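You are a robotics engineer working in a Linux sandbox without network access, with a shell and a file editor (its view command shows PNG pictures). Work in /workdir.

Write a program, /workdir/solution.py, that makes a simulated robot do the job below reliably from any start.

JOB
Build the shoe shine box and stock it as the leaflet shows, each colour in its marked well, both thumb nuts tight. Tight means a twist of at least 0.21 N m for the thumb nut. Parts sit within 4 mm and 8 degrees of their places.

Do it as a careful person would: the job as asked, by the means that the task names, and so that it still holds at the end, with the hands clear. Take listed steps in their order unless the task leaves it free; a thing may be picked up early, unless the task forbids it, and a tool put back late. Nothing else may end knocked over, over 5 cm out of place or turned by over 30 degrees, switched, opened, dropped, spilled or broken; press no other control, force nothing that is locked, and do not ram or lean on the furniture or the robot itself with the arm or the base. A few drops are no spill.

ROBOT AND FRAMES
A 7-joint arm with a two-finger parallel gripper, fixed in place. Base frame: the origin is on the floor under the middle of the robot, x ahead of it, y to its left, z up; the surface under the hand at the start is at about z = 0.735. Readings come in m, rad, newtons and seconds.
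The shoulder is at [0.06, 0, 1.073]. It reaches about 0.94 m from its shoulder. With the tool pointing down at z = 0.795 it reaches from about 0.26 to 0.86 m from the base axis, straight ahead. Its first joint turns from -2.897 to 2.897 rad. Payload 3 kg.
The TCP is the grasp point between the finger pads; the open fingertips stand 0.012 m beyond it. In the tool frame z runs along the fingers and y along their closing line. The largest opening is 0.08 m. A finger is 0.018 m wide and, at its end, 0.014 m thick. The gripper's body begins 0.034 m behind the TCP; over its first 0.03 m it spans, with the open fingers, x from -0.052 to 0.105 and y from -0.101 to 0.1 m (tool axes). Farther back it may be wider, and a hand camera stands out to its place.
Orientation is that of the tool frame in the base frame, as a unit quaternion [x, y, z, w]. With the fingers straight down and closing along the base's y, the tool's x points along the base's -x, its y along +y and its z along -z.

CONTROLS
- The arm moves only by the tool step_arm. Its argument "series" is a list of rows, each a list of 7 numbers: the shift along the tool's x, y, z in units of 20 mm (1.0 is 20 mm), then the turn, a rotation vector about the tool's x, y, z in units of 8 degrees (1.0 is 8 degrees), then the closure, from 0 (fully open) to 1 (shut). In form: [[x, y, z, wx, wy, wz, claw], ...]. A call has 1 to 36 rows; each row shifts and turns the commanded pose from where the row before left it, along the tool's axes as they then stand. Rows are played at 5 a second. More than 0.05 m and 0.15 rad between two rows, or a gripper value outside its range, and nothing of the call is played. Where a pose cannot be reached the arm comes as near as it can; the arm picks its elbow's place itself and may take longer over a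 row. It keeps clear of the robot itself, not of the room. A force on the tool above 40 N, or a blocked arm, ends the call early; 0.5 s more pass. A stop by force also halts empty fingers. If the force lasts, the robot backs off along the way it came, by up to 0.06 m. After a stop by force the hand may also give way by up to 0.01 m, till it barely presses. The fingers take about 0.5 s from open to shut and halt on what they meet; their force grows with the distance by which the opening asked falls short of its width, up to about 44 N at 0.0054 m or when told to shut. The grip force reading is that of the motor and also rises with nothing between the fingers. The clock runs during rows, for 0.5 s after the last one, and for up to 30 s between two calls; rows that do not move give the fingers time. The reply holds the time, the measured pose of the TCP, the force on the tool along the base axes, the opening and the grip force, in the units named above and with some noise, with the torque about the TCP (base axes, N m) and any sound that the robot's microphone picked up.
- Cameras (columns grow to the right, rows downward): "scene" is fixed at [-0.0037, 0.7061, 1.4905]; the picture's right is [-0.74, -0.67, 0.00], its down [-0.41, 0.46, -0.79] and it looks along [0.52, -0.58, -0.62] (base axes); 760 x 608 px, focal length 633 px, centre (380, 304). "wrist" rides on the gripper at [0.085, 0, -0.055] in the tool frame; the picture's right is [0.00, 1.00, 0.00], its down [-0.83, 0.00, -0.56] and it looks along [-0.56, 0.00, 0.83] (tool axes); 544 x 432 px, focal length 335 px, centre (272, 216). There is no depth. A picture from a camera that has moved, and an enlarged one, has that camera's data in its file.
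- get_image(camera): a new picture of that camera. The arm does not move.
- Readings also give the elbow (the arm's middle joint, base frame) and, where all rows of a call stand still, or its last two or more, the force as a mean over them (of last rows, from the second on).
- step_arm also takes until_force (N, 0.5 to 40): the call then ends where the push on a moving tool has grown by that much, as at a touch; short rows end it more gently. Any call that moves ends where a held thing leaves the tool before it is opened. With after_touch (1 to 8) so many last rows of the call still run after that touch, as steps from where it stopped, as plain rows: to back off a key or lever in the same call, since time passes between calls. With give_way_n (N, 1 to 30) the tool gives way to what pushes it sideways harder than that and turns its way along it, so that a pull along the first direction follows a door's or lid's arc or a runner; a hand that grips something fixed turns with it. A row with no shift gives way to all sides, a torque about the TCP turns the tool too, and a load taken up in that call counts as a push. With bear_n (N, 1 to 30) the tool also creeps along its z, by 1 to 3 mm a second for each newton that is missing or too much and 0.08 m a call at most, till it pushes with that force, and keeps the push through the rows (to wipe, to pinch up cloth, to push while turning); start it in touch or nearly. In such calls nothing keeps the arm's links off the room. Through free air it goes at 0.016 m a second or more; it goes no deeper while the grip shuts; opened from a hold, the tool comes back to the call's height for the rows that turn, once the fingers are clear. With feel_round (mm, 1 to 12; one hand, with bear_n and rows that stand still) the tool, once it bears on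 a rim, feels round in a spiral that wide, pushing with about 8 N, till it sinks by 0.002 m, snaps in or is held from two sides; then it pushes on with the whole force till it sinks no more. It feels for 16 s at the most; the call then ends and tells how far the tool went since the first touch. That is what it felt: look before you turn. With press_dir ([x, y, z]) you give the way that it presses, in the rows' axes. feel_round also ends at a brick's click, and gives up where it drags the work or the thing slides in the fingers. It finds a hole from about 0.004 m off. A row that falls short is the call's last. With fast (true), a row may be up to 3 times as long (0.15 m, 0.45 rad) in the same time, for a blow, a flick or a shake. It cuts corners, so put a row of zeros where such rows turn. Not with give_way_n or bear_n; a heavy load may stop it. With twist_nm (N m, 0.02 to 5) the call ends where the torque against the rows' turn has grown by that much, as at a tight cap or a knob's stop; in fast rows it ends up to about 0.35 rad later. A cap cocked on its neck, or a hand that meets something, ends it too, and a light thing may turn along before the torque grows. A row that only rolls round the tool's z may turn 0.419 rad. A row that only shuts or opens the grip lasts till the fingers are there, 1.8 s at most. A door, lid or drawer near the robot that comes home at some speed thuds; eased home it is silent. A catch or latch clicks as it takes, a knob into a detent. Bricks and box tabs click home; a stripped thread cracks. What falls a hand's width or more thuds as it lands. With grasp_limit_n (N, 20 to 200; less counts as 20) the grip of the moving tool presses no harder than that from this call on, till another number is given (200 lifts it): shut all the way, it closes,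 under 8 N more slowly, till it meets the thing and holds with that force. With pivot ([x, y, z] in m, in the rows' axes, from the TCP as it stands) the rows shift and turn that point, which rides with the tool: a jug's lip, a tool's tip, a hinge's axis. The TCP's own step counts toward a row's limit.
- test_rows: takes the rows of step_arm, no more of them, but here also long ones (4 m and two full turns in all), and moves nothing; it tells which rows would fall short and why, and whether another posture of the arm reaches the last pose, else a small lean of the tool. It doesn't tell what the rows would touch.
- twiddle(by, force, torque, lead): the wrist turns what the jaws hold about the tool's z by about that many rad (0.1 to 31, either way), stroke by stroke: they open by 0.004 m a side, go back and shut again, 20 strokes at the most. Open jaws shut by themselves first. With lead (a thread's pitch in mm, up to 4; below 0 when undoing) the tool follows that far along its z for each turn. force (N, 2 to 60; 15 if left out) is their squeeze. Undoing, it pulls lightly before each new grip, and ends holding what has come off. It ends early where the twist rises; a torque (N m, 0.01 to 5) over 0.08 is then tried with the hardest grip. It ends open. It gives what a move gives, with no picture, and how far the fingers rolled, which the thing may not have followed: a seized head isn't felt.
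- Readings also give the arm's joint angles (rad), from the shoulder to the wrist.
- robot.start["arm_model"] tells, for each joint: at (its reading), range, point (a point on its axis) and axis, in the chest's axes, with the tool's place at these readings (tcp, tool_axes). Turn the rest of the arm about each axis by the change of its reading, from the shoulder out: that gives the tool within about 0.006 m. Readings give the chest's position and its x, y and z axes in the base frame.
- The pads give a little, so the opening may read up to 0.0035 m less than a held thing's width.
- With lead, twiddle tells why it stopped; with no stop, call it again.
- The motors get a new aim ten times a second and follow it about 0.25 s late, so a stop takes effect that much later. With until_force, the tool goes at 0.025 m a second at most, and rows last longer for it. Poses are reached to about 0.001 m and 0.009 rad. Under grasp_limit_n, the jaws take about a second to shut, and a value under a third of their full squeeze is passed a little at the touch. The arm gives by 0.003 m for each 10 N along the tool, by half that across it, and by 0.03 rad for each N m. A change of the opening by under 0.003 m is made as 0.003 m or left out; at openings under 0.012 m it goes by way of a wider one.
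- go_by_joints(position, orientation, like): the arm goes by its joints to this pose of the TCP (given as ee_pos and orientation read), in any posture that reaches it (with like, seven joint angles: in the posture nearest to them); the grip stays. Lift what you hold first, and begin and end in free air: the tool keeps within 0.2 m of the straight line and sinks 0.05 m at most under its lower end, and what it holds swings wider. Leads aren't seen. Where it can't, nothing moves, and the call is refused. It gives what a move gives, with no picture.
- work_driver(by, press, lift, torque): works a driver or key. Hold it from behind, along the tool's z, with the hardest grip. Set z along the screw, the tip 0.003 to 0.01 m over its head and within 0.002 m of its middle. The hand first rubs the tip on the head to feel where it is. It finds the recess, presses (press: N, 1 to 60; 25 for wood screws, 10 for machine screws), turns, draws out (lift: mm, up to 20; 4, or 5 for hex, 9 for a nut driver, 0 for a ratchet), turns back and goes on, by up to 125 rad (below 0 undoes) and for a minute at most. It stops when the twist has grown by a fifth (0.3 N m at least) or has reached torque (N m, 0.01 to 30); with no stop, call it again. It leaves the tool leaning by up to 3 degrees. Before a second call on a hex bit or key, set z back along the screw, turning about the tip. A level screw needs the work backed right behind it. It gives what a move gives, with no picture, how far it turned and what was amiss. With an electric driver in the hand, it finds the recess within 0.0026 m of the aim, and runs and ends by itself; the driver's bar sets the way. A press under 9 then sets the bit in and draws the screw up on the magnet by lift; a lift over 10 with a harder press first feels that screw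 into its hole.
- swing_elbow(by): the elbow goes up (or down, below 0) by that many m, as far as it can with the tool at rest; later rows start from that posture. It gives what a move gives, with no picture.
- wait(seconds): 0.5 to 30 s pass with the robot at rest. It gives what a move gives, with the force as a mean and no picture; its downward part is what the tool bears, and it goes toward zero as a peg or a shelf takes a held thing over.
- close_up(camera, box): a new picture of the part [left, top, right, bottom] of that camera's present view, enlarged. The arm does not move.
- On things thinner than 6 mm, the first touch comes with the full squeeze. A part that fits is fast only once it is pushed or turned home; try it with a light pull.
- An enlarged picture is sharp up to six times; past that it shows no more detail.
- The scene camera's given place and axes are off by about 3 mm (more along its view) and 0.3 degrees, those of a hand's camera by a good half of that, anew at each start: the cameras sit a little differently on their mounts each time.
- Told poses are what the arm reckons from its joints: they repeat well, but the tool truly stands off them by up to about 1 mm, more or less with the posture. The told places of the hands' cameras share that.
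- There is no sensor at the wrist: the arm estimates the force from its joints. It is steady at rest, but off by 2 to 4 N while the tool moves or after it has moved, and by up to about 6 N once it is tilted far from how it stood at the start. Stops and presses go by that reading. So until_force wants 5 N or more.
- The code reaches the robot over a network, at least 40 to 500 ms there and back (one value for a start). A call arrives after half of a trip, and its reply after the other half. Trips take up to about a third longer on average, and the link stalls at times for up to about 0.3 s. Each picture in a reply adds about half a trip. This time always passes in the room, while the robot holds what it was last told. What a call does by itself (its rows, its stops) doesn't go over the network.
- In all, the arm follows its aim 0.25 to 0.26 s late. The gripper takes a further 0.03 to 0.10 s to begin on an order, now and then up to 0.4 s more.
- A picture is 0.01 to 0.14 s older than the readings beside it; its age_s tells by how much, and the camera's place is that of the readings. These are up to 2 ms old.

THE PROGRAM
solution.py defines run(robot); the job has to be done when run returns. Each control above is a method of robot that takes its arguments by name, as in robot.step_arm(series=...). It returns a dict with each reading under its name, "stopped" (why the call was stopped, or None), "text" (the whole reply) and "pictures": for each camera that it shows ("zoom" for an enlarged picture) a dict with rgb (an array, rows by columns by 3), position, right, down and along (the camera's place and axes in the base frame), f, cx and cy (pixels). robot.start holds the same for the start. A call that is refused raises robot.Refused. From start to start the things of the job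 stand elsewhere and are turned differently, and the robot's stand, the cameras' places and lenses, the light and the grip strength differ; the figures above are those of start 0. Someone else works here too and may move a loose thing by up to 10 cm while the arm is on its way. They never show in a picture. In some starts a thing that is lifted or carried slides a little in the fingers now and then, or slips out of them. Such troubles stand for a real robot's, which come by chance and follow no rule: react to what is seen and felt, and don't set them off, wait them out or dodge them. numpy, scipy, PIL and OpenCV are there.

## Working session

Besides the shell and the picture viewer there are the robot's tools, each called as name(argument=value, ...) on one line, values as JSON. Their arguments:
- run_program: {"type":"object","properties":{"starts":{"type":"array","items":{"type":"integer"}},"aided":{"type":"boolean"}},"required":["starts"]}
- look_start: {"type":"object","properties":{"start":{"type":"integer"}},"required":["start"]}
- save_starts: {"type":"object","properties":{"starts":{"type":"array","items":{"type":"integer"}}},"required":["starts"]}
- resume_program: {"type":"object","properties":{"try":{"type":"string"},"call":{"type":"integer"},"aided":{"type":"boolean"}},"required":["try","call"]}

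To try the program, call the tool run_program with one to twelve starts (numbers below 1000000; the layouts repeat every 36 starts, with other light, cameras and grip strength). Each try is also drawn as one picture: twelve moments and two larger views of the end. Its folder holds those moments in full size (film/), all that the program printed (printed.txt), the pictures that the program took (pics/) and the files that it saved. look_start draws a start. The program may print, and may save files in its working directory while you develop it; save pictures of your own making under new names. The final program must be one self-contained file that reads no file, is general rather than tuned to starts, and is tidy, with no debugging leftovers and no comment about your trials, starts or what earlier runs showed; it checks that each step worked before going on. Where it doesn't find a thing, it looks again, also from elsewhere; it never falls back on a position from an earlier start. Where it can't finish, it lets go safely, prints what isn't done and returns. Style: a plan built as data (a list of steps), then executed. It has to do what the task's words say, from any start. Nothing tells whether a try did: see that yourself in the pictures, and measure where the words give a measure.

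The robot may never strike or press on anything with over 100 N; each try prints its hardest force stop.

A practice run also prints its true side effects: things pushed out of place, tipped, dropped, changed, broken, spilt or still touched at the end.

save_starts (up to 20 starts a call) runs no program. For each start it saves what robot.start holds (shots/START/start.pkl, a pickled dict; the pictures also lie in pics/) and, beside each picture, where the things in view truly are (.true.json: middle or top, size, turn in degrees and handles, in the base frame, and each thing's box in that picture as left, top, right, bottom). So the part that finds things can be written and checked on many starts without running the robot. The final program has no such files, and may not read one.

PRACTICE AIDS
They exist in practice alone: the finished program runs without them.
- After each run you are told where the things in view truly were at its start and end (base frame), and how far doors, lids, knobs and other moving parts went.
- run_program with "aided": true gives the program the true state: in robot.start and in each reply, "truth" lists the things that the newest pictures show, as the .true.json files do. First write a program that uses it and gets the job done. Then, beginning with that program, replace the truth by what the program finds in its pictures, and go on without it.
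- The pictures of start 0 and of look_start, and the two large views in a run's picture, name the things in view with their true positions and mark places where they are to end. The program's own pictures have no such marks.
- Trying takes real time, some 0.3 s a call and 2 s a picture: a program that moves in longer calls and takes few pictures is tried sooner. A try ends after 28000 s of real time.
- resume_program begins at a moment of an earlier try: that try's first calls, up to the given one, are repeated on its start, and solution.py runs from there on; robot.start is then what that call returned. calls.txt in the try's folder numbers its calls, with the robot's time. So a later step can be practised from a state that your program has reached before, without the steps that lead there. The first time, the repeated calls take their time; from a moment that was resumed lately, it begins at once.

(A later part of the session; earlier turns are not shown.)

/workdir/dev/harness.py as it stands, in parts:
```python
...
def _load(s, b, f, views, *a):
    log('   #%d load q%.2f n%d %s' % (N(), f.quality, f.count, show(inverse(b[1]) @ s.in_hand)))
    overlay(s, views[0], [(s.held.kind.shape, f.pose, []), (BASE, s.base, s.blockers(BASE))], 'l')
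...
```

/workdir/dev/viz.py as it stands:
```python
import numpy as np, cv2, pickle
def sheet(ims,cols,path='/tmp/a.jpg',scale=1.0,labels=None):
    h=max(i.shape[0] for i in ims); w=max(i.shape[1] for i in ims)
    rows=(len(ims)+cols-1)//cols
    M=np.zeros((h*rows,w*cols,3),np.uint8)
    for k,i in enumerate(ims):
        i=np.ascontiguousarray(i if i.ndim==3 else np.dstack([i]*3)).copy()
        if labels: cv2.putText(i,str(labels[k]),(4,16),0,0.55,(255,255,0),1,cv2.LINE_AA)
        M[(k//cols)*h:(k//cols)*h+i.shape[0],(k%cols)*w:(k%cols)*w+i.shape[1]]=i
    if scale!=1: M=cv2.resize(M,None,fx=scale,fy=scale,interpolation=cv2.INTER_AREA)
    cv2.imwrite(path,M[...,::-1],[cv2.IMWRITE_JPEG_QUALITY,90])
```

```bash
cd /workdir; cat src/i_work.py src/y_job.py src/z_run.py
```

```text
# ---------------------------------------------------------------------------------------------- handling

ATTEMPTS = 8
PITCH = 1.25 * MM
THREAD = 7.7 * MM
TWIST = 0.5
NUT_FLATS = 25 * MM, 27.9 * MM


class Worker:
    """Takes things, puts them in their seats and checks that they are there."""

    def __init__(self, scene):
        self.scene, self.arm = scene, scene.arm
        self.done, self.jams, self.troubled = set(), 0, False

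    # Taking

    def approach(self, tool, spheres):
        """Goes to where the hand can come down to the tool pose in a straight line."""
        way = Z if self.scene.held else way_up(tool)
        q, room = self.arm.chain.postures(tool[None])
        q, reached = self.arm.chain.solve(shifted(tool, rise(tool, spheres, 0.15 + 0.09 * tool[2, 2]) / way[2] * way)[None], q)
        if room[0] < 0 or not reached[0]:
            raise Trouble("the place is out of reach")
        self.scene.travel(q[0])
        self.arm.pause()

    def take(self, thing, move, views):
        """Grips the thing, checking on the way down that it is still there, and lifts it a little."""
        scene, arm, kind = self.scene, self.arm, thing.kind
        thing.pose = move.tool @ inverse(move.hold)
        arm.grip(move.gap)
        self.approach(move.tool, hand_points(move.gap))
        for height in (0.035, 0):
            views = [*views, scene.picture(scene.surroundings(thing, 0.012))]
            found = scene.refit(thing, views[-1:], 2, 1.5)
            if found.quality < kind.sure - 0.08:
                raise Trouble(f"the {thing} is not where it was")
            thing.pose = scene.refit(thing, views, 1.5, 0.3 if kind.round else 1).pose
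            tool = pose((thing.pose @ move.hold)[:3, 3], (move.tool if kind.round else thing.pose @ move.hold)[:3, :3])
            if height:
                scene.check(arm.move(shifted(tool, height * way_up(tool)), rest=2))
            else:
                scene.check(arm.move(tool, stride=0.004, rest=1, until_force=9))
        arm.grip(0, rows=3)
        if not -5 * MM < arm.gap - move.grips.width < 2 * MM:
            scene.miss(thing)
            raise Trouble(f"the fingers closed to {arm.gap / MM:.0f} mm on the {thing}")
        scene.held, scene.grips = thing, move.grips
        scene.in_hand = scene.as_taken = inverse(move.hold)
        thing.guesses, thing.near, thing.step, self.jams = [thing.pose], None, None, 0
        scene.check(arm.move(shifted(arm.aim, 0.03 * Z), stride=0.005, until_force=20))
        arm.pause()

    def push(self, thing):
        """Slides or turns a thing that the fingers can't straddle towards where they can."""
        scene, arm = self.scene, self.arm
        track = plan_push(arm.chain, thing.kind, thing.pose, scene.resting_goals(thing), scene.solids(thing))
        if track is None:
            raise Trouble(f"there is no way to take the {thing}")
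        self.approach(track[0], hand_points(0))
        if scene.refit(thing, [scene.picture(scene.surroundings(thing, 0.012))], 2, 1.5).quality < thing.kind.sure - 0.08:
            raise Trouble(f"the {thing} is not where it was")
        arm.grip(0, rows=3)
        scene.check(arm.move(shifted(track[0], 0.035 * Z), rest=2))
        scene.check(arm.move(track[0], stride=0.004, rest=1, until_force=9))
        arm.follow([T for a, b in zip(track, track[1:16]) for T in steps_between(a, b, 0.003)], until_force=10)
        shift = (arm.tool[:3, 3] - track[0, :3, 3]) * (1, 1, 0)
        scene.lose(thing, thing.centre + shift)
        scene.check(arm.move(shifted(arm.aim, -2 * MM * unit(shift)), rest=1))
        scene.check(arm.move(shifted(arm.aim, 0.03 * Z), stride=0.005))
        scene.rise()
        arm.grip(0.06)

    def hindering(self, thing, goals):
        """The loose things, or else the things of the stock, without which the thing could be moved."""
        scene = self.scene
        stock = [t for t in scene.standing(thing) if t.step and t.step.mark is not None]
        for others in (scene.loose(thing), scene.loose(thing) + stock):
            for stage in (goals, scene.resting_goals(thing)):
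                move = plan_pick(self.arm.chain, thing.kind, thing.pose, stage, scene.solids(thing, *others))
                if move:
                    way = np.concatenate([column(move.tool), column(move.end)])
                    return [t for t in others if clearance(way, hand_points(move.gap), [t.solid], 0).min() < 2 * MM]
        return []

    def advance(self, thing, views, stages, waiting=()):
        """Takes the thing for the first of the stages (goals) that is within one move, and returns that.

        If none is, it moves a thing that hinders, or pushes the thing itself.
        """
        scene, first = self.scene, next(stages)
        on_top = scene.lying_on(*thing.solid, thing)
        for goals in () if on_top else itertools.chain([first], stages):
            move = plan_pick(self.arm.chain, thing.kind, thing.pose, goals, scene.solids(thing))
            if move:
                self.take(thing, move, views)
                return goals
        others = [t for t in on_top or self.hindering(thing, first) if t not in waiting]
        if others:
            self.set_aside(others[0], (thing, *waiting))
        else:
            self.push(thing)
        return None

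    def set_aside(self, thing, waiting=()):
        """Moves the thing to a free place, or else does something towards that."""
        views = self.scene.inspect(thing)
        goals = self.advance(thing, views, iter([self.scene.resting_goals(thing, away=0.06)]), waiting)
        if goals:
            self.set_down(goals)

    def fetch(self, thing, step):
        """Takes the thing for its seat, unless it has dropped into that. What lies on the base is cleared away first."""
        scene = self.scene
        for _ in range(10):
            litter = [t for t in scene.loose(thing) if (np.abs(place(inverse(scene.base), t.centre)) < (0.16, 0.09, 1)).all()]
            litter += scene.lying_on(thing.kind.shape, step.seat(scene), thing)
            if litter:
                self.set_aside(litter[0])
                continue
            views, goals = scene.inspect(thing), step.goals(scene)
            if np.linalg.norm(thing.pose[:3, 3] - step.seat(scene)[:3, 3]) < 0.01 and self.sits(thing, step, views):
                return
            stage = self.advance(thing, views, scene.stages(thing, goals))
            if stage is goals:
                return
            if stage:
                self.set_down(stage)
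        raise Trouble(f"there is no way to take the {thing}")

    # Putting

    def hover(self, goals):
        """Brings the held thing over the goal that suits its hold best, choosing anew if it moves in the fingers.

        Returns which goal that is and the drop for it, or None.
        """
        scene, arm = self.scene, self.arm
        scene.refit_load([scene.picture()], margin=0.11)
        for _ in range(3):
            hold = inverse(scene.in_hand)
            costs, tools, drops = placements(arm.chain, scene.grips.span, hold[None], goals.poses, scene.solids(), goals.drops)
            best = best_placement(goals.costs + costs[0], tools[0], scene.grips.span, scene.solids())
            if best is None:
                return None
            scene.held.guesses.append(goals.poses[best])
            scene.rise()
            self.approach(goals.poses[best] @ hold, scene.spheres())
            scene.refit_load([scene.picture()])
            distance, angle = gap_between(hold, inverse(scene.in_hand))
            if distance < 4 * MM and angle < 3 * DEG:
                break
        return best, drops[0, best]

    def set_down(self, goals=None):
        """Sets the held thing down at one of the goals, or else in any resting place."""
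        scene, arm, thing = self.scene, self.arm, self.scene.held
        choice = goals and self.hover(goals)
        if not choice:
            goals = scene.resting_goals(thing)
            choice = self.hover(goals)
        if not choice:
            raise Trouble(f"the {thing} can't be set down as it is held")
        goal = goals.poses[choice[0]]
        scene.check(arm.move(shifted(goal @ inverse(scene.in_hand), (0.012 if thing.kind.round else 0.018) * Z), rest=2))
        if thing.kind.round:
            arm.move(shifted(arm.aim, -0.014 * Z), stride=MM, rest=1, until_force=6)
            scene.check()
        else:
            self.lower(goal, 0.015, 0)
        self.release()

    def release(self):
        scene, arm = self.scene, self.arm
        thing, scene.held = scene.held, None
        thing.pose, thing.guesses = scene.load, []
        arm.grip(scene.grips.span + 2 * SLACK, rows=2)
        scene.check(arm.move(shifted(arm.aim, (0.115 + 0.09 * arm.aim[2, 2]) * way_up(arm.aim)), stride=0.006))
        scene.rise()

    def settle(self, goal, ends):
        """Brings the ends (points of the tool's frame) to where the goal has them, sideways to a fraction of a millimetre.

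        The joints stick and then slip, so the tool is jogged off and back till it comes to rest well enough.
        """
        arm, offsets = self.arm, []
        self.scene.check(arm.move(goal, stride=0.004, rest=1))
        for tries in range(12):
            misses = (carry(arm.tool, ends) - carry(goal, ends)) @ goal[:3, 1]
            if np.abs(misses).max() < (0.2 + 0.025 * tries) * MM:
                break
            offsets.append(step_between(arm.aim, arm.tool))
            aim = nudged(goal, -np.sum(offsets, 0) / (len(offsets) + 1))
            miss = step_between(goal, arm.tool)
            jog = np.array([0, 1.5 * MM, 0, 0, 0, 0.012]) * np.sign(miss) * (np.abs(miss) > (1, 0.1 * MM, 1, 1, 1, 0.0012))
            self.scene.check(arm.follow([nudged(aim, jog)] * 3 + [aim] * 2))

    def measure(self):
        """Measures the base and the held thing in one picture; returns whether enough of the base showed."""
        views = [self.scene.picture()]
        self.scene.refit_load(views)
        return self.scene.refit_base(views)

    def height(self, seat):
        """How high the held thing's foot is over the seat."""
        return self.scene.load[2, 3] - seat[2, 3]

    def put(self, step):
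        """Brings the held thing over its seat, aligns it by eye and lowers it in."""
        scene, arm, kind = self.scene, self.arm, step.kind
        choice = self.hover(step.goals(scene))
        if choice is None:
            self.set_down()
            raise Trouble("it could not be put in as it was held")
        which, drop = choice

        def over(height):
            return shifted(step.goals(scene).poses[which], height * Z) @ inverse(scene.in_hand)

        if not self.measure():
            above, middle = arm.aim, pose(place(scene.load, kind.shape.middle))
            scene.check(arm.move(middle @ spin(np.copysign(1.2, arm.q[6])) @ inverse(middle) @ above, rest=2))
            self.measure()
            scene.check(arm.move(above))
        scene.check(arm.move(over(kind.entry + 0.012), rest=3))
        self.measure()
        if kind.round:
            scene.check(arm.move(over(kind.entry + 3 * MM), stride=0.004, rest=1))
        else:
            self.settle(over(kind.entry + 3 * MM), carry(scene.in_hand, np.outer((-1, 1), kind.shape.high[0] * X)))
        self.lower(step.seat(scene), kind.entry, drop)

    def stir(self, depth, radius):
        """Sinks slowly by depth while going round in widening circles, so that an edge that has caught slips into its seat."""
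        rows = np.arange(1, 29)
        radii = radius * np.interp(rows, (0, 3, 18, 25, 28), (0, 0.25, 1, 1, 0))
        offsets = radii[:, None] * level(rows * np.pi / 3) - np.outer(np.interp(rows, (0, 6, 28), (0, 0.6, 1)) * depth, Z)
        self.arm.follow(shifted(self.arm.aim, offsets), until_force=25)
        self.scene.check()

    def lower(self, seat, entry, drop):
        """Lowers the held thing from over the entry of its seat till it is home, or within the drop of that."""
        scene, arm = self.scene, self.arm

        def down_to(height, stride, force):
            stopped = arm.move(shifted(arm.aim, (height - self.height(seat)) * Z), stride=stride, rest=1, until_force=force)
            scene.check()
            return stopped

        kind = scene.held.kind
        if kind.round:
            down_to(entry - 5 * MM, MM, 7)
        for radius in np.array([3, 4, 4] if kind.panel else [1.4, 2, 2.6]) * MM:
            if self.height(seat) > entry - 3.5 * MM:
                self.stir(np.clip(self.height(seat) - entry, 0, 3 * MM) + (7 if kind.panel else 4) * MM, radius)
            stopped = down_to(drop + 5 * MM, 3 * MM, 10) if self.height(seat) > drop + 7 * MM else None
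            stopped = stopped or down_to(drop - 0.5 * MM, 1.5 * MM, 8)
            if self.height(seat) < min(drop + 4 * MM, entry - 2.5 * MM):
                return
            self.stir(2 * MM, radius if kind.panel else 1.4 * MM)
        self.jams += 1
        raise Trouble(f"the {scene.held} stops {self.height(seat) / MM:.0f} mm over its seat")

    def sits(self, thing, step, views):
        """Whether the views show the thing in its seat."""
        found, seat, middle = self.scene.locate(thing, views), step.seat(self.scene), thing.kind.shape.middle
        off = np.linalg.norm(place(found.pose, middle) - place(seat, middle))
        if found.quality > thing.kind.sure and off < 3.2 * MM and angle_between(found.pose[:3, 2], Z) < 6 * DEG:
            thing.pose, thing.step = pose(seat[:3, 3], tip_onto(found.pose[:3, 2], Z) @ found.pose[:3, :3]), step
        return thing.step is step

    # Screwing

    def straddle(self, nut, axes):
        """Measures the nut on its stud from just above it, and lowers the open fingers round it."""
        scene, arm = self.scene, self.arm
        arm.grip(NUTS.grips[0].width + 4 * SLACK)
        scene.check(arm.move(pose(place(nut.pose, 0.028 * Z), axes), rest=2))
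        views = [scene.picture()]
        scene.refit_base(views)
        found = fit(NUT, nut.pose, views, [0.5, 0.5, 3, 0, 0, 0], reaches=(4, 2.5, 1.5, 1))
        if found.quality < NUTS.sure - 0.08:
            scene.lose(nut, nut.centre)
            raise Trouble("the nut is not on its stud")
        nut.pose = found.pose
        scene.check(arm.move(pose(place(nut.pose, 0.018 * Z), axes), stride=0.003, rest=1, until_force=9))

    def withstands(self):
        """Turns the nut on with the hardest grip; returns whether it stays behind, so that its corners force the fingers apart.

        That takes a twist of about half a newton metre.
        """
        arm = self.arm
        arm.grip(0, rows=3)
        least = arm.gap
        for _ in range(22):
            self.scene.check(arm.follow([arm.aim @ spin(0.06)]))
            least = min(least, arm.gap)
            if NUT_FLATS[0] < least < NUT_FLATS[1] and arm.gap > least + 0.45 * MM:
                return True
        return False

    # The actions of the plan

    def look_round(self, step):
        self.scene.explore(PLAN)

    def fit_in(self, step):
        scene = self.scene
        things = [t for t in scene.things if (t.kind, t.paint, t.step) == (step.kind, scene.marks.get(step, t.paint), None)]
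        if scene.held and (scene.held not in things or self.jams > 1):
            self.set_down()
        if scene.held is None:
            for lost in [t for t in scene.things if t.pose is None and t.near is not None]:
                scene.inspect(lost)
            seat = step.seat(scene)[:3, 3]
            self.fetch(min(things, key=lambda t: np.inf if t.pose is None else np.linalg.norm(t.centre - seat)), step)
        thing = scene.held
        if thing is None:
            return
        self.put(step)
        self.release()
        self.arm.pause()
        views = [scene.picture()]
        scene.refit_base(views)
        if not (self.sits(thing, step, views) or self.sits(thing, step, scene.inspect(thing))):
            raise Trouble(f"the {thing} does not sit right")

    def tighten(self, step):
        """Runs the nut down, centring the hand on it every two turns, till it is seen on the foot rest and withstands a hard twist."""
        scene, arm = self.scene, self.arm
        nut = min((t for t in scene.things if t.kind is NUTS and t.step), key=lambda t: np.linalg.norm(t.centre - step.seat(scene)[:3, 3]))
        tools = nut.pose @ pose(0.019 * Z, tool_axes(around(12)))
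        arm.grip(NUTS.grips[0].width + 4 * SLACK)
        costs = stances(arm.chain, tools, arm.gap, scene.solids(nut), 0.06)
        costs += stances(arm.chain, tools @ spin(1.3), arm.gap, scene.solids(nut), 0.06)
        self.approach(tools[costs.argmin()], hand_points(arm.gap))
        axes, stopped = tip_onto(arm.aim[:3, 2], -Z) @ arm.aim[:3, :3], None
        for _ in range(14):
            self.straddle(nut, axes)
            slack = nut.pose[2, 3] - step.seat(scene)[2, 3]
            stiff = (stopped or slack < MM) and self.withstands()
            if stiff and slack < 2.2 * MM:
                arm.grip(NUTS.grips[0].width + 4 * SLACK, rows=2)
                return scene.rise()
            by = -3.0 if stiff else float(np.clip(2 * np.pi * slack / PITCH + 2, 3, 12.5))
            stopped = arm.call("twiddle", by=by, force=40 if stiff else 15, torque=TWIST, lead=np.sign(by) * PITCH / MM)
            arm.aim = arm.tool
            nut.pose = shifted(nut.pose, -np.clip(arm.reply["fingers rolled"] / (2 * np.pi) * PITCH, -MM, max(slack, 0)) * Z)
        raise Trouble("the nut does not come tight")

    def review(self, step):
        """Looks whether all that has been put in still sits; what doesn't is sought, and its step is to be done again."""
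        scene = self.scene
        views = scene.tour(REVIEW_SIGHTS, 0.3)
        scene.refit_base(views)
        for thing in [t for t in scene.things if t.step]:
            found = scene.refit(thing, views, 1, 1.5)
            if found.count > 60 and found.quality < thing.kind.sure - 0.08:
                its_step, thing.step = thing.step, None
                self.sits(thing, its_step, scene.inspect(thing))

    def withdraw(self, step):
        self.scene.rise()
        self.scene.gaze(place(self.scene.base, 0.08 * Z), 0, 35, 0.45)

    # Carrying out

    def back_off(self):
        """Frees the hand after trouble; a thing that it holds stays in it."""
        if self.scene.held is None:
            self.arm.grip(min(self.arm.gap + 0.014, OPEN), rows=2)
        self.scene.rise()
        if self.scene.held is None:
            self.arm.grip(0.06)
        self.arm.pause()

    def let_go(self):
        """Sets down what is held, in its resting place or else straight below, and takes the hand clear."""
        def lower_and_release():
            self.arm.move(shifted(self.arm.aim, (TABLE - self.arm.aim[2, 3]) * Z), stride=0.005, until_force=6)
            self.release()

        for action in (self.back_off, self.set_down, lower_and_release):
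            try:
                if self.scene.held or action == self.back_off:
                    action()
            except Trouble as trouble:
                print(f"letting go: {trouble}")

    def undone(self, plan):
        """A step that has put a thing in its seat counts only while that thing is there."""
        seated = [thing.step for thing in self.scene.things]
        return [step for step in plan if step not in (seated if step.action is Worker.fit_in else self.done)]

    def attempt(self, step):
        try:
            if self.troubled:
                self.back_off()
            step.action(self, step)
            self.done.add(step)
            self.troubled = False
        except Trouble as trouble:
            print(f"{step.name}: {trouble}")
            self.troubled = True

    def carry_out(self, plan):
        """Always goes on with the first step that isn't done."""
        tries = Counter()
        while (left := self.undone(plan)) and tries[left[0]] < ATTEMPTS:
            tries[left[0]] += 1
            self.attempt(left[0])
        if left:
            self.let_go()
            print("Not done: " + "; ".join(step.name for step in left))
        else:
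            print("The box is built and stocked, and both nuts are tight.")


# ---------------------------------------------------------------------------------------------- the job

@dataclass(eq=False)
class Step:
    """An action, the kind of part for it, its seat as a function of the scene, and the spot that shows which paint goes there."""
    name: str
    action: object
    kind: Kind = None
    seat: object = None
    mark: np.ndarray = None

    def goals(self, scene):
        return Goals(self.seat(scene) @ spin(around(self.kind.spins)), 0, self.kind.drops, self.kind.grips)


def at(x, y, z, degrees=0):
    return lambda scene: scene.base @ flat(x * MM, y * MM, degrees * DEG, z * MM)


def between_cleats(scene):
    a, b = (thing.pose[:3, 3] for thing in scene.things if thing.kind is SIDES)
    return flat(*(a + b)[:2] / 2, heading(a - b), scene.base[2, 3] + 14 * MM)


def dot(x, y, z, radius):
    return ring(radius, z, x, y, 8) * MM


STOCK = {TINS: ["black", "brown", "cream"], BOTTLES: ["blue", "white"], DAUBERS: ["black", "brown", "cream"], SIDES: ["red"] * 2,
         DIVIDERS: ["yellow"], ENDS: ["green"] * 2, RESTS: ["black"], NUTS: ["yellow"] * 2}

PLAN = [
    Step("finding the base and the parts", Worker.look_round),
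    *[Step("a tin into its well", Worker.fit_in, TINS, at(x, y, 28), dot(x, y, 28, 7)) for x, y in TIN_WELLS],
    *[Step("a bottle into its well", Worker.fit_in, BOTTLES, at(x, y, 14), dot(x + 26, y, 30.3, 1.5)) for x, y in BOTTLE_WELLS],
    *[Step("a dauber into its well", Worker.fit_in, DAUBERS, at(x, y, 14), dot(x + 16, y, 30.3, 1.5)) for x, y in DAUBER_WELLS],
    Step("checking the stock", Worker.review),
    Step("the far side panel, cleats inward", Worker.fit_in, SIDES, at(0, 75.1, 14, 180)),
    Step("the near side panel, cleats inward", Worker.fit_in, SIDES, at(0, -75.1, 14)),
    Step("the divider between the cleats", Worker.fit_in, DIVIDERS, between_cleats),
    *[Step("an end panel into its slots", Worker.fit_in, ENDS, at(x, 0, 14, 90)) for x in (145.15, -145.15)],
    Step("checking the walls", Worker.review),
    Step("the foot rest onto the studs", Worker.fit_in, RESTS, at(0, 0, 139)),
    *[step for x, y in STUDS for step in (Step("a thumb nut onto its stud", Worker.fit_in, NUTS, at(x, y, 151 + THREAD / MM)),
                                          Step("a thumb nut tight", Worker.tighten, NUTS, at(x, y, 151)))],
    Step("the first nut still tight", Worker.tighten, NUTS, at(*STUDS[0], 151)),
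    Step("the hand clear", Worker.withdraw),
]


def run(robot):
    things = [Thing(kind, paint) for kind, paints in STOCK.items() for paint in paints]
    Worker(Scene(Arm(robot), things)).carry_out(PLAN)
```

```bash
cd /workdir; cat dev/harness.py dev/lib.py; cat /tmp/m1.py /tmp/m2.py
```

```text
import pickle, io, time, traceback, builtins
np.set_printoptions(precision=2, suppress=True, linewidth=170)
_log = None
def log(*a, **k):
    global _log
    if _log is None: _log = open('log.txt', 'w', buffering=1)
    builtins.print(*a, **k, file=_log)
def print(*a):
    log('!! #%d' % Proxy.me.n, *[str(x)[:260] for x in a])
def say(*a):
    log(*a); builtins.print(*a)
class Proxy:
    def __init__(s, robot, n): s.r, s.n, s.Refused, s.start, s.known, s.inhand, s.scene, s.step = robot, n, robot.Refused, robot.start, [], None, None, 0; Proxy.me = s
    def watch(s, r):
        sc = s.scene
        if 'ee_pos' in r: s.T = pose(r['ee_pos'], Rotation.from_quat(r['orientation']).as_matrix())
        truth = [dict(dict(tilt=0, yaw=0), **t) for t in r.get('truth') or []]
        if not truth or not hasattr(s, 'T'): return
        for name in {t['name'] for t in truth}:
            new = [t for t in truth if t['name'] == name]; old = [t for t in s.known if t['name'] == name]
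            while len(old) < (2 if name in ('thumb nut', 'red side panel', 'green end panel') else 1):
                old.append(dict(name=name, centre=None)); s.known.append(old[-1])
            C = np.array([[0.06 if o['centre'] is None else np.linalg.norm(np.subtract(t['centre'], o['centre'])) for o in old] for t in new])
            for i, j in zip(*linear_sum_assignment(np.sqrt(C))):
                t, o = new[i], old[j]
                mine = sc and sc.held and sc.held.kind.name.split()[-1] in name and np.linalg.norm(place(s.T @ sc.in_hand, sc.held.kind.shape.middle) - t['centre']) < 0.04
                if mine:
                    c = place(inverse(s.T), t['centre']) / MM
                    if s.inhand is None or np.linalg.norm(c - s.inhand) > 1.8:
                        log('   T #%d held %s in tool %s, believed %s tilt %s' % (s.n, name, c.round(1), (place(sc.in_hand, sc.held.kind.shape.middle) / MM).round(1), t['tilt'])); s.inhand = c
                elif o['centre'] is not None and (C[i, j] > 0.004 or abs(t['tilt'] - o['tilt']) > 6):
                    log('   T #%d %s moved %s -> %s tilt %s -> %s yaw %s -> %s (tcp %s)' % (s.n, name, o['centre'], t['centre'], o['tilt'], t['tilt'], o['yaw'], t['yaw'], s.T[:3, 3].round(2)))
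                elif o['centre'] is not None: continue
                o.update(t)
        if not (sc and sc.held): s.inhand = None
    def __getattr__(s, name):
        def f(**k):
            s.n += 1
            if s.n > CAP: log('!! CAP'); raise SystemExit
            r = getattr(s.r, name)(**k)
            s.last = r
            extra = [l[:110] for l in r['text'].split('\n') if l.split(':')[0] not in ('time_s','ee_pos','orientation','ft_force','mean force','moment','finger_gap','grip_force','joint angles','elbow','chest position','chest axes', "joints allow a turn about the tool's z of", 'strokes')]
            if extra and 'ft_force' in r: log('   #%d %s: %s' % (s.n, name, ' / '.join(extra)), r['ft_force'], r['moment'])
            s.watch(r)
            return r
        return f
for _i, _s in enumerate(PLAN): globals()['STEP%d' % _i] = _s
del _s
def _globals(): return {id(v): k for k, v in globals().items() if isinstance(v, (type, Shape, Kind, Step)) and (not isinstance(v, type) or v.__module__ == __name__)}
def save(obj, name):
    G = _globals()
    class P(pickle.Pickler):
        def persistent_id(s, o): return 'robot' if isinstance(o, Proxy) else G.get(id(o))
    with open(name, 'wb') as f: P(f).dump(obj)
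def restore(name, robot):
    class U(pickle.Unpickler):
        def persistent_load(s, k): return robot if k == 'robot' else globals()[k]
    return U(open(name, 'rb')).load()
def show(D): return '[%s | %s]' % (' '.join('%.1f' % v for v in D[:3, 3] / MM), ' '.join('%.2f' % v for v in turn_vector(D[:3, :3]) / DEG))
def wrap(cls, name, after, first=None):
    old = getattr(cls, name)
    def new(self, *a, **k):
        before = (self.fixtures.get(BASE), self.in_hand) if cls is Scene else None
        if first: first(self, *a, **k)
        r = old(self, *a, **k)
        if after: after(self, before, r, *a, **k)
        return r
    setattr(cls, name, new)
def N(): return Proxy.me.n
def overlay(scene, view, items, tag):
    im = view.rgb.copy()
    for shape, T, bl in items:
        p = carry(T, shape.edges(place(inverse(T), view.eye))[0]); p = p[view.shows(p, bl)]
        for u in view.project(p): cv2.circle(im, (int(u[0] * 16), int(u[1] * 16)), 10, (0, 255, 0), -1, cv2.LINE_AA, 4)
    cv2.imwrite('v%04d_%s.jpg' % (view.n, tag), im[..., ::-1], [cv2.IMWRITE_JPEG_QUALITY, 85])
def _pic(s, b, v, *a):
    v.n = N()
    meta = View.__new__(View); meta.__dict__.update(v.__dict__); meta.rgb = None; meta.blurs = {}
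    save((meta, s.fixtures, s.things, s.held, s.in_hand, Proxy.me.last.get('truth')), 'p%04d.pkl' % v.n)
wrap(Scene, 'picture', _pic)
def _refit(s, b, f, thing, views, *a, **k):
    log('   #%d refit %s q%.2f n%d %s tilt %.0f' % (N(), thing, f.quality, f.count, show(inverse(thing.pose) @ f.pose), angle_between(f.pose[:3, 2], Z) / DEG))
    for v in views[-2:]: overlay(s, v, [(thing.kind.shape, f.pose, s.blockers(thing))], 'r')
wrap(Scene, 'refit', _refit)
wrap(Scene, 'refit_base', lambda s, b, f, views: log('   #%d base %s q%.2f %s' % (N(), f, fit(BASE, s.base, views, [0] * 6, s.blockers(BASE), (1.2,)).quality, show(inverse(b[0]) @ s.base))))
def _load(s, b, f, views, *a):
    log('   #%d load q%.2f n%d %s' % (N(), f.quality, f.count, show(inverse(b[1]) @ s.in_hand)))
    overlay(s, views[0], [(s.held.kind.shape, f.pose, []), (BASE, s.base, s.blockers(BASE))], 'l')
wrap(Scene, 'refit_load', _load)
def listing(s): return '; '.join('%s %s' % (t, None if t.pose is None else '%s t%.0f' % ((place(inverse(s.base), t.centre) / MM).round().astype(int), angle_between(t.pose[:3, 2], Z) / DEG)) for t in s.things if not t.step)
wrap(Scene, 'explore', lambda s, *a: log('explored: cpu %.0f' % time.process_time(), 'fixtures', len(s.fixtures), 'mount', show(inverse(s.told_lens) @ s.lens), list(s.marks.values()), '\n   ', listing(s)))
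_identify = identify
def identify(survey, wanted, *a):
    _identify(survey, wanted, *a)
    log('   #%d identify' % N(), ['%s %s' % (t, None if t.pose is None else '%s t%.0f' % (t.centre, angle_between(t.pose[:3, 2], Z) / DEG)) for t in wanted] if len(wanted) < 4 else '')
def _locate(s, b, f, thing, views):
    log('   #%d locate %s q%.2f n%d %s tilt %.0f' % (N(), thing, f.quality, f.count, show(inverse(thing.pose) @ f.pose), angle_between(f.pose[:3, 2], Z) / DEG))
    for v in views[-2:]: overlay(s, v, [(thing.kind.shape, f.pose, s.blockers(thing))], 'r')
wrap(Scene, 'locate', _locate)
wrap(Scene, 'lose', None, lambda s, t, near: log('!! #%d lost %s near %s' % (N(), t, near)))
wrap(Worker, 'settle', lambda s, b, r, goal, *a: log('   #%d settled %s' % (N(), show(inverse(goal) @ s.arm.tool))))
wrap(Worker, 'stir', lambda s, b, r, *a: log('   #%d stirred %s force %s' % (N(), show(inverse(s.scene.base) @ s.scene.load), s.arm.force)))
wrap(Worker, 'take', lambda s, *a: log('   #%d gap %.1f' % (N(), s.arm.gap / MM)),
     lambda s, t, move, *a: log('!  #%d take %s cost %.1f gap %.0f hold %s tool z %s' % (N(), t, move.cost, move.gap / MM, show(move.hold @ spin(np.pi, Y)), move.tool[:3, 2])))
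wrap(Worker, 'release', None, lambda s: log('   #%d release at %s force %s' % (N(), show(inverse(s.scene.base) @ s.scene.load), s.arm.force)))
wrap(Worker, 'set_aside', None, lambda s, t, *a: log('!! #%d set aside %s' % (N(), t)))
wrap(Worker, 'push', None, lambda s, t: (save(s, 's%04d.pkl' % N()), log('!! #%d push %s' % (N(), t))))
wrap(Worker, 'set_down', None, lambda s, *a: log('!! #%d set down %s' % (N(), s.scene.held)))
wrap(Worker, 'advance', None, lambda s, t, *a: (save(s, 'a%04d.pkl' % N()), log('   #%d advance %s at %s cpu %.0f' % (N(), t, show(inverse(s.scene.base) @ t.pose), time.process_time()))))
wrap(Worker, 'withstands', lambda s, b, r: log('   #%d withstands %s gap %.1f' % (N(), r, s.arm.gap / MM)))
wrap(Worker, 'straddle', lambda s, b, r, nut, *a: log('   #%d nut at %s' % (N(), show(inverse(s.scene.base) @ nut.pose))))
_travel = Scene.travel
def travel(s, q):
    P = Proxy.me
    if s.held and P.step in DROP:
        DROP.remove(P.step); arm = s.arm
        rng = np.random.default_rng(int(abs(arm.q[0]) * 1e5))
        stops = [arm.q, *route(arm.chain, arm.q, q, s.spheres(), s.solids(), s.floor)]
        way = arm.chain.forward(np.concatenate([np.linspace(a, b, 6)[1:] for a, b in zip(stops, stops[1:])]))[0]
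        way = [T for a, b in zip([arm.aim, *way], way) for T in steps_between(a, b, 0.035)]
        k = rng.integers(0, len(way)); way = (way + [way[-1]] * 4)[:k + 5]
        arm.follow(way[:max(0, k - 6)]); rows = []
        for i in range(max(0, k - 6), len(way)):
            step = inverse(arm.aim) @ way[i]; arm.aim = way[i]
            rows.append([*(step[:3, 3] / 0.02).tolist(), *(turn_vector(step[:3, :3]) / (8 * DEG)).tolist(), 1.0 if i < k else max(0, 1 - (s.grips.width + 0.008) / OPEN)])
        arm.call('step_arm', series=rows); arm.grip(0, rows=3)
        log('!! #%d FORCED DROP of %s at %s' % (N(), s.held, (place(inverse(s.base), way[k][:3, 3]) / MM).round()))
    _travel(s, q)
Scene.travel = travel
def _attempt(s, step):
    if PLAN.index(step) >= LAST: raise SystemExit
    save(s, 's%04d.pkl' % N())
    if Proxy.me.start.get('truth') is not None and PLAN.index(step): s.arm.robot.get_image(camera='scene')
    Proxy.me.step = PLAN.index(step)
    log('STEP %d %s %s call %d cpu %.0f' % (PLAN.index(step), s.scene.marks.get(step, ''), step.name, N(), time.process_time()))
wrap(Worker, 'attempt', None, _attempt)
def run(robot):
    robot = Proxy(robot, 0)
    if RESUME:
        worker = restore(RESUME, robot); robot.n = int(RESUME[-8:-4])
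    else:
        worker = Worker(Scene(Arm(robot), [Thing(k, p) for k, ps in STOCK.items() for p in ps]))
    robot.scene = worker.scene
    plan = [s for i, s in enumerate(PLAN) if i == 0 or (i >= FIRST and i not in SKIP)]
    try: worker.carry_out(plan)
    except SystemExit: pass
    except Exception: log(traceback.format_exc()); builtins.print('CRASH')
    save(worker, 's%04d.pkl' % N())
    say('left', [PLAN.index(s) for s in worker.undone(plan) if PLAN.index(s) < LAST], 'calls', N(), 'cpu %.0f' % time.process_time())
import sys,pickle,glob,time,os
sys.path.insert(0,'/workdir/dev')
from viz import *
for _f in sorted(glob.glob('/workdir/src/[a-y]_*.py')): exec(compile(open(_f).read(),_f,'exec'))
np.set_printoptions(precision=3,suppress=True,linewidth=170)
def logs():
    return {int(f.split('start')[1].split('/')[0]):f for f in sorted(glob.glob('/workdir/runs/01[0-3]*/log.pkl'))}
def load(k):
    L=pickle.load(open(logs()[k],'rb')); V=[]
    for p in L:
        v=View(p,p['T'],p['gap'],inverse(p['T'])@camera_pose(p)); v.tag=p['tag']; V.append(v)
    truth=[]
    for p in L:
        for t in p['truth'] or []:
            if not any(t['name']==u['name'] and np.allclose(t['centre'],u['centre'],atol=.004) for u in truth): truth.append(t)
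    return V,truth
def draw(view,things,blockers=(),scale=1):
    im=cv2.resize(view.rgb,None,fx=scale,fy=scale,interpolation=cv2.INTER_CUBIC)
    for shape,T in things:
        p=carry(T,shape.edges(place(inverse(T),view.eye))[0]); p=p[view.shows(p,blockers)]
        for u in (view.project(p)+.5)*scale-.5: cv2.circle(im,(int(u[0]*16),int(u[1]*16)),12,(0,255,0),-1,cv2.LINE_AA,4)
    return im
def ortho_img(view,T,xs,ys,z=0):
    P=np.stack(np.broadcast_arrays(xs[None,:],ys[:,None],z),-1)
    px=view.project(carry(T,P.reshape(-1,3)).reshape(P.shape))
    return sample(view.rgb,px)*view.frames(px)[...,None].astype(np.uint8)
def calibrated(k):
    V,truth=load(k)
    b=[t for t in truth if t['name']=='shine box base'][0]
    B=flat(*b['centre'][:2],b['yaw']*DEG)
    C=[v for v in V if v.tag[-1]!='z']
    f,m=calibrate(B,C,[])
    for v in V:
        if v not in C: v.pose=v.pose@m
    return V,truth,f,m
def crop(v,c,things=(),r=0.055,n=200):
    u=v.project(c); h=r*v.f/np.linalg.norm(c-v.eye); s=n/(2*h)
    im=cv2.warpAffine(v.rgb,np.array([[s,0,n/2-s*u[0]],[0,s,n/2-s*u[1]]]),(n,n),flags=cv2.INTER_CUBIC)
    for S,T in things:
        p=carry(T,S.edges(place(inverse(T),v.eye))[0])
        for w in (v.project(p)-u)*s+n/2: cv2.circle(im,(int(w[0]*16),int(w[1]*16)),8,(0,255,0),-1,cv2.LINE_AA,4)
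    return im
for _i, _s in enumerate(PLAN): globals()['STEP%d' % _i] = _s
def state(path):
    class U(pickle.Unpickler):
        def persistent_load(s,k): return None if k=='robot' else globals()[k]
    return U(open(path,'rb')).load()
def show(D): return '[%s | %s]' % (' '.join('%.1f' % v for v in D[:3, 3] / MM), ' '.join('%.2f' % v for v in turn_vector(D[:3, :3]) / DEG))
def rundir(r): return glob.glob('/workdir/runs/'+r.replace('_','_start'))[0]
def pic(r,n):
    d=rundir(r); v,fx,things,held,in_hand,truth=state(f'{d}/p{n:04d}.pkl')
    fs=sorted((f for f in glob.glob(f'{d}/pics/*.png') if 'scene' not in f and '/000_' not in f),key=lambda f:int(os.path.basename(f).split('_')[0]))
    ps=pics(r); v.rgb=cv2.imread(fs[len(fs)-len(ps)+ps.index(n)])[...,::-1].copy(); v.blurs={}
    v.fx,v.things,v.held,v.in_hand,v.truth=fx,things,held,in_hand,truth
    return v
def pics(r): return sorted(int(f[-8:-4]) for f in glob.glob(rundir(r)+'/p*.pkl'))
def worker(r,n):
    ns=[int(f[-8:-4]) for f in glob.glob(rundir(r)+'/s*.pkl')]; n=max(m for m in ns if m<=n)
    return state(f'{rundir(r)}/s{n:04d}.pkl')
import sys; sys.path.insert(0,'/workdir/dev')
from lib import *
def adv(r,n): return state(f'{rundir(r)}/a{n:04d}.pkl')
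def topview(sc,extra=(),path=None,scale=1.1,lim=(-560,560,-230,330)):
    W,H=int((lim[1]-lim[0])*scale),int((lim[3]-lim[2])*scale); im=np.full((H,W,3),235,np.uint8)
    px=lambda p:np.column_stack([(p[:,0]/MM-lim[0])*scale,(lim[3]-p[:,1]/MM)*scale]).astype(np.int32)
    B=inverse(sc.base)
    items=[(s,T,(150,120,80)) for s,T in sc.fixtures.items()]+[(*t.solid,dict(black=(0,0,0),brown=(130,60,20),cream=(200,190,130),blue=(0,0,255),white=(130,130,130),red=(255,0,0),yellow=(210,180,0),green=(0,150,0))[t.paint]) for t in sc.standing()]+list(extra)
    for s,T,c in items:
        for planes,(lo,hi) in zip(s.planes,s.bounds):
            P=s.corners[(np.abs((s.corners@planes[:,:3].T+planes[:,3]).max(1))<1e-5)]
            cv2.polylines(im,[cv2.convexHull(px(carry(B@T,P)))],True,c,1,cv2.LINE_AA)
    return im
def hand(T,gap,c=(255,0,255)): return [(s,U,c) for s,U in [*hand_pieces(T,gap),(CAMERA,T)]]
if __name__=='__main__':
  for n in (232,261):
    w=adv('033_78',n); sc=w.scene; t=[t for t in sc.things if t.kind is BOTTLES and t.paint=='white'][0]
    step=[s for s in PLAN if s.kind is BOTTLES and sc.marks[s]=='white'][0]
    print(show(inverse(sc.base)@t.pose),place(inverse(sc.base),w.arm.chain.shoulder))
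    for k,g in enumerate(sc.stages(t,step.goals(sc))):
        t0=time.time(); m=plan_pick(w.arm.chain,t.kind,t.pose,g,sc.solids(t))
        print(k,len(g.poses),m and round(m.cost,1),'%.0fs'%(time.time()-t0),[((place(inverse(sc.base),place(T,BOTTLE.middle))/MM).round()[:2].tolist(),(inverse(sc.base)@T)[:3,2].round(1).tolist()) for T in g.poses[::8]] if k in(1,) else '')
  sheet([topview(sc)],1)
import sys; sys.path.insert(0,'/tmp')
from m1 import *
def target(sc,name): return min([t for t in sc.loose() if str(t)==name],key=lambda t:abs(t.pose[2,2]))
def simulate(w,t,n=6,verbose=True):
    sc=w.scene; chain=w.arm.chain; extra=[]
    for i in range(n):
        g=sc.resting_goals(t)
        S=sc.solids(t,*sc.loose(t)); m=plan_pick(chain,t.kind,t.pose,g,S)
        if m: extra+=hand(m.tool,m.gap,(0,170,170)); return 'OK after %d cost %.1f'%(i,m.cost),extra
        t0=time.time(); tr=plan_push(chain,t.kind,t.pose,g,S)
        if tr is None: return 'NONE after %d (%.0fs)'%(i,time.time()-t0),extra
        for sh in shoves(t.kind,t.pose):
            s=stroke(chain,t.kind,t.pose,sh,S)
            if len(s)>=len(tr) and np.allclose(s[:len(tr)],tr): break
        extra+=[(t.kind.shape,t.pose,(255,130,0)),*hand(tr[0],0)[1:3]]
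        M=sh[0][min(len(tr),16)-2]; 
        if verbose: print('   push',len(tr)-1,'turn %.0f'%(turn_vector(M[:3,:3])[2]/DEG),'way',(sc.base[:3,:3].T@sh[2]).round(1),'tip z %.0f lean %.0f'%((tr[0][2,3]-TABLE)/MM-12,np.arcsin(tr[0][2,0])/DEG),'%.0fs'%(time.time()-t0),flush=True)
        t.pose=M@t.pose
    return 'too many',extra
if __name__=='__main__':
    ims=[]
    for r,n,name in (('033_74',378,'black dauber'),('033_105',401,'cream dauber'),('033_105',401,'black dauber'),('032_55',294,'blue bottle')):
        w=worker(r,n); t=target(w.scene,name); res,extra=simulate(w,t); print(r,name,res,flush=True)
        ims.append(topview(w.scene,extra,scale=1.3,lim=(-200,420,0,300)))
    sheet(ims,2)
```

```bash
cd /workdir; python - <<'E'
import sys; sys.path.insert(0,'/tmp'); from sub import *
sub('dev/harness.py',"def _load(s, b, f, views, *a):","def _load(s, b, f, views, *a, **k):")
E
cp -r src /tmp/src_034; time python /tmp/m1.py
```

```text
[386.8 -42.2 23.5 | 70.99 68.32 -70.69] [-0.011 -0.517  0.339]
0 24 None 0s 
1 88 19.3 1s [([266.0, -58.0], [-0.0, 0.0, 1.0]), ([266.0, -58.0], [0.7, 0.7, -0.0]), ([266.0, -58.0], [0.0, 1.0, -0.0]), ([233.0, -132.0], [-0.0, 0.0, 1.0]), ([234.0, -132.0], [-1.0, 0.0, -0.0]), ([234.0, -132.0], [-0.7, -0.7, 0.0]), ([234.0, -132.0], [-0.0, -1.0, 0.0]), ([383.0, -137.0], [-0.0, 0.0, 1.0]), ([383.0, -137.0], [0.0, 1.0, -0.0]), ([383.0, -137.0], [-0.0, -1.0, 0.0]), ([383.0, -137.0], [0.7, -0.7, 0.0])]
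2 216 19.4 1s 
3 216 19.4 1s 
[220.3 -56.0 22.7 | 125.97 -2.46 126.13] [-0.011 -0.517  0.339]
0 24 None 0s 
1 72 18.3 1s [([234.0, -107.0], [-0.0, 0.0, 1.0]), ([234.0, -107.0], [0.0, 1.0, -0.0]), ([234.0, -107.0], [-0.0, -1.0, 0.0]), ([385.0, -87.0], [-0.0, 0.0, 1.0]), ([385.0, -87.0], [0.0, 1.0, -0.0]), ([385.0, -87.0], [-0.7, 0.7, -0.0]), ([421.0, 92.0], [-0.0, 0.0, 1.0]), ([421.0, 92.0], [-0.7, 0.7, -0.0]), ([421.0, 92.0], [0.7, -0.7, 0.0])]
2 192 19.3 1s 
3 192 19.3 1s 
real	1m53.611s
user	2m56.978s
sys	0m0.219s
```

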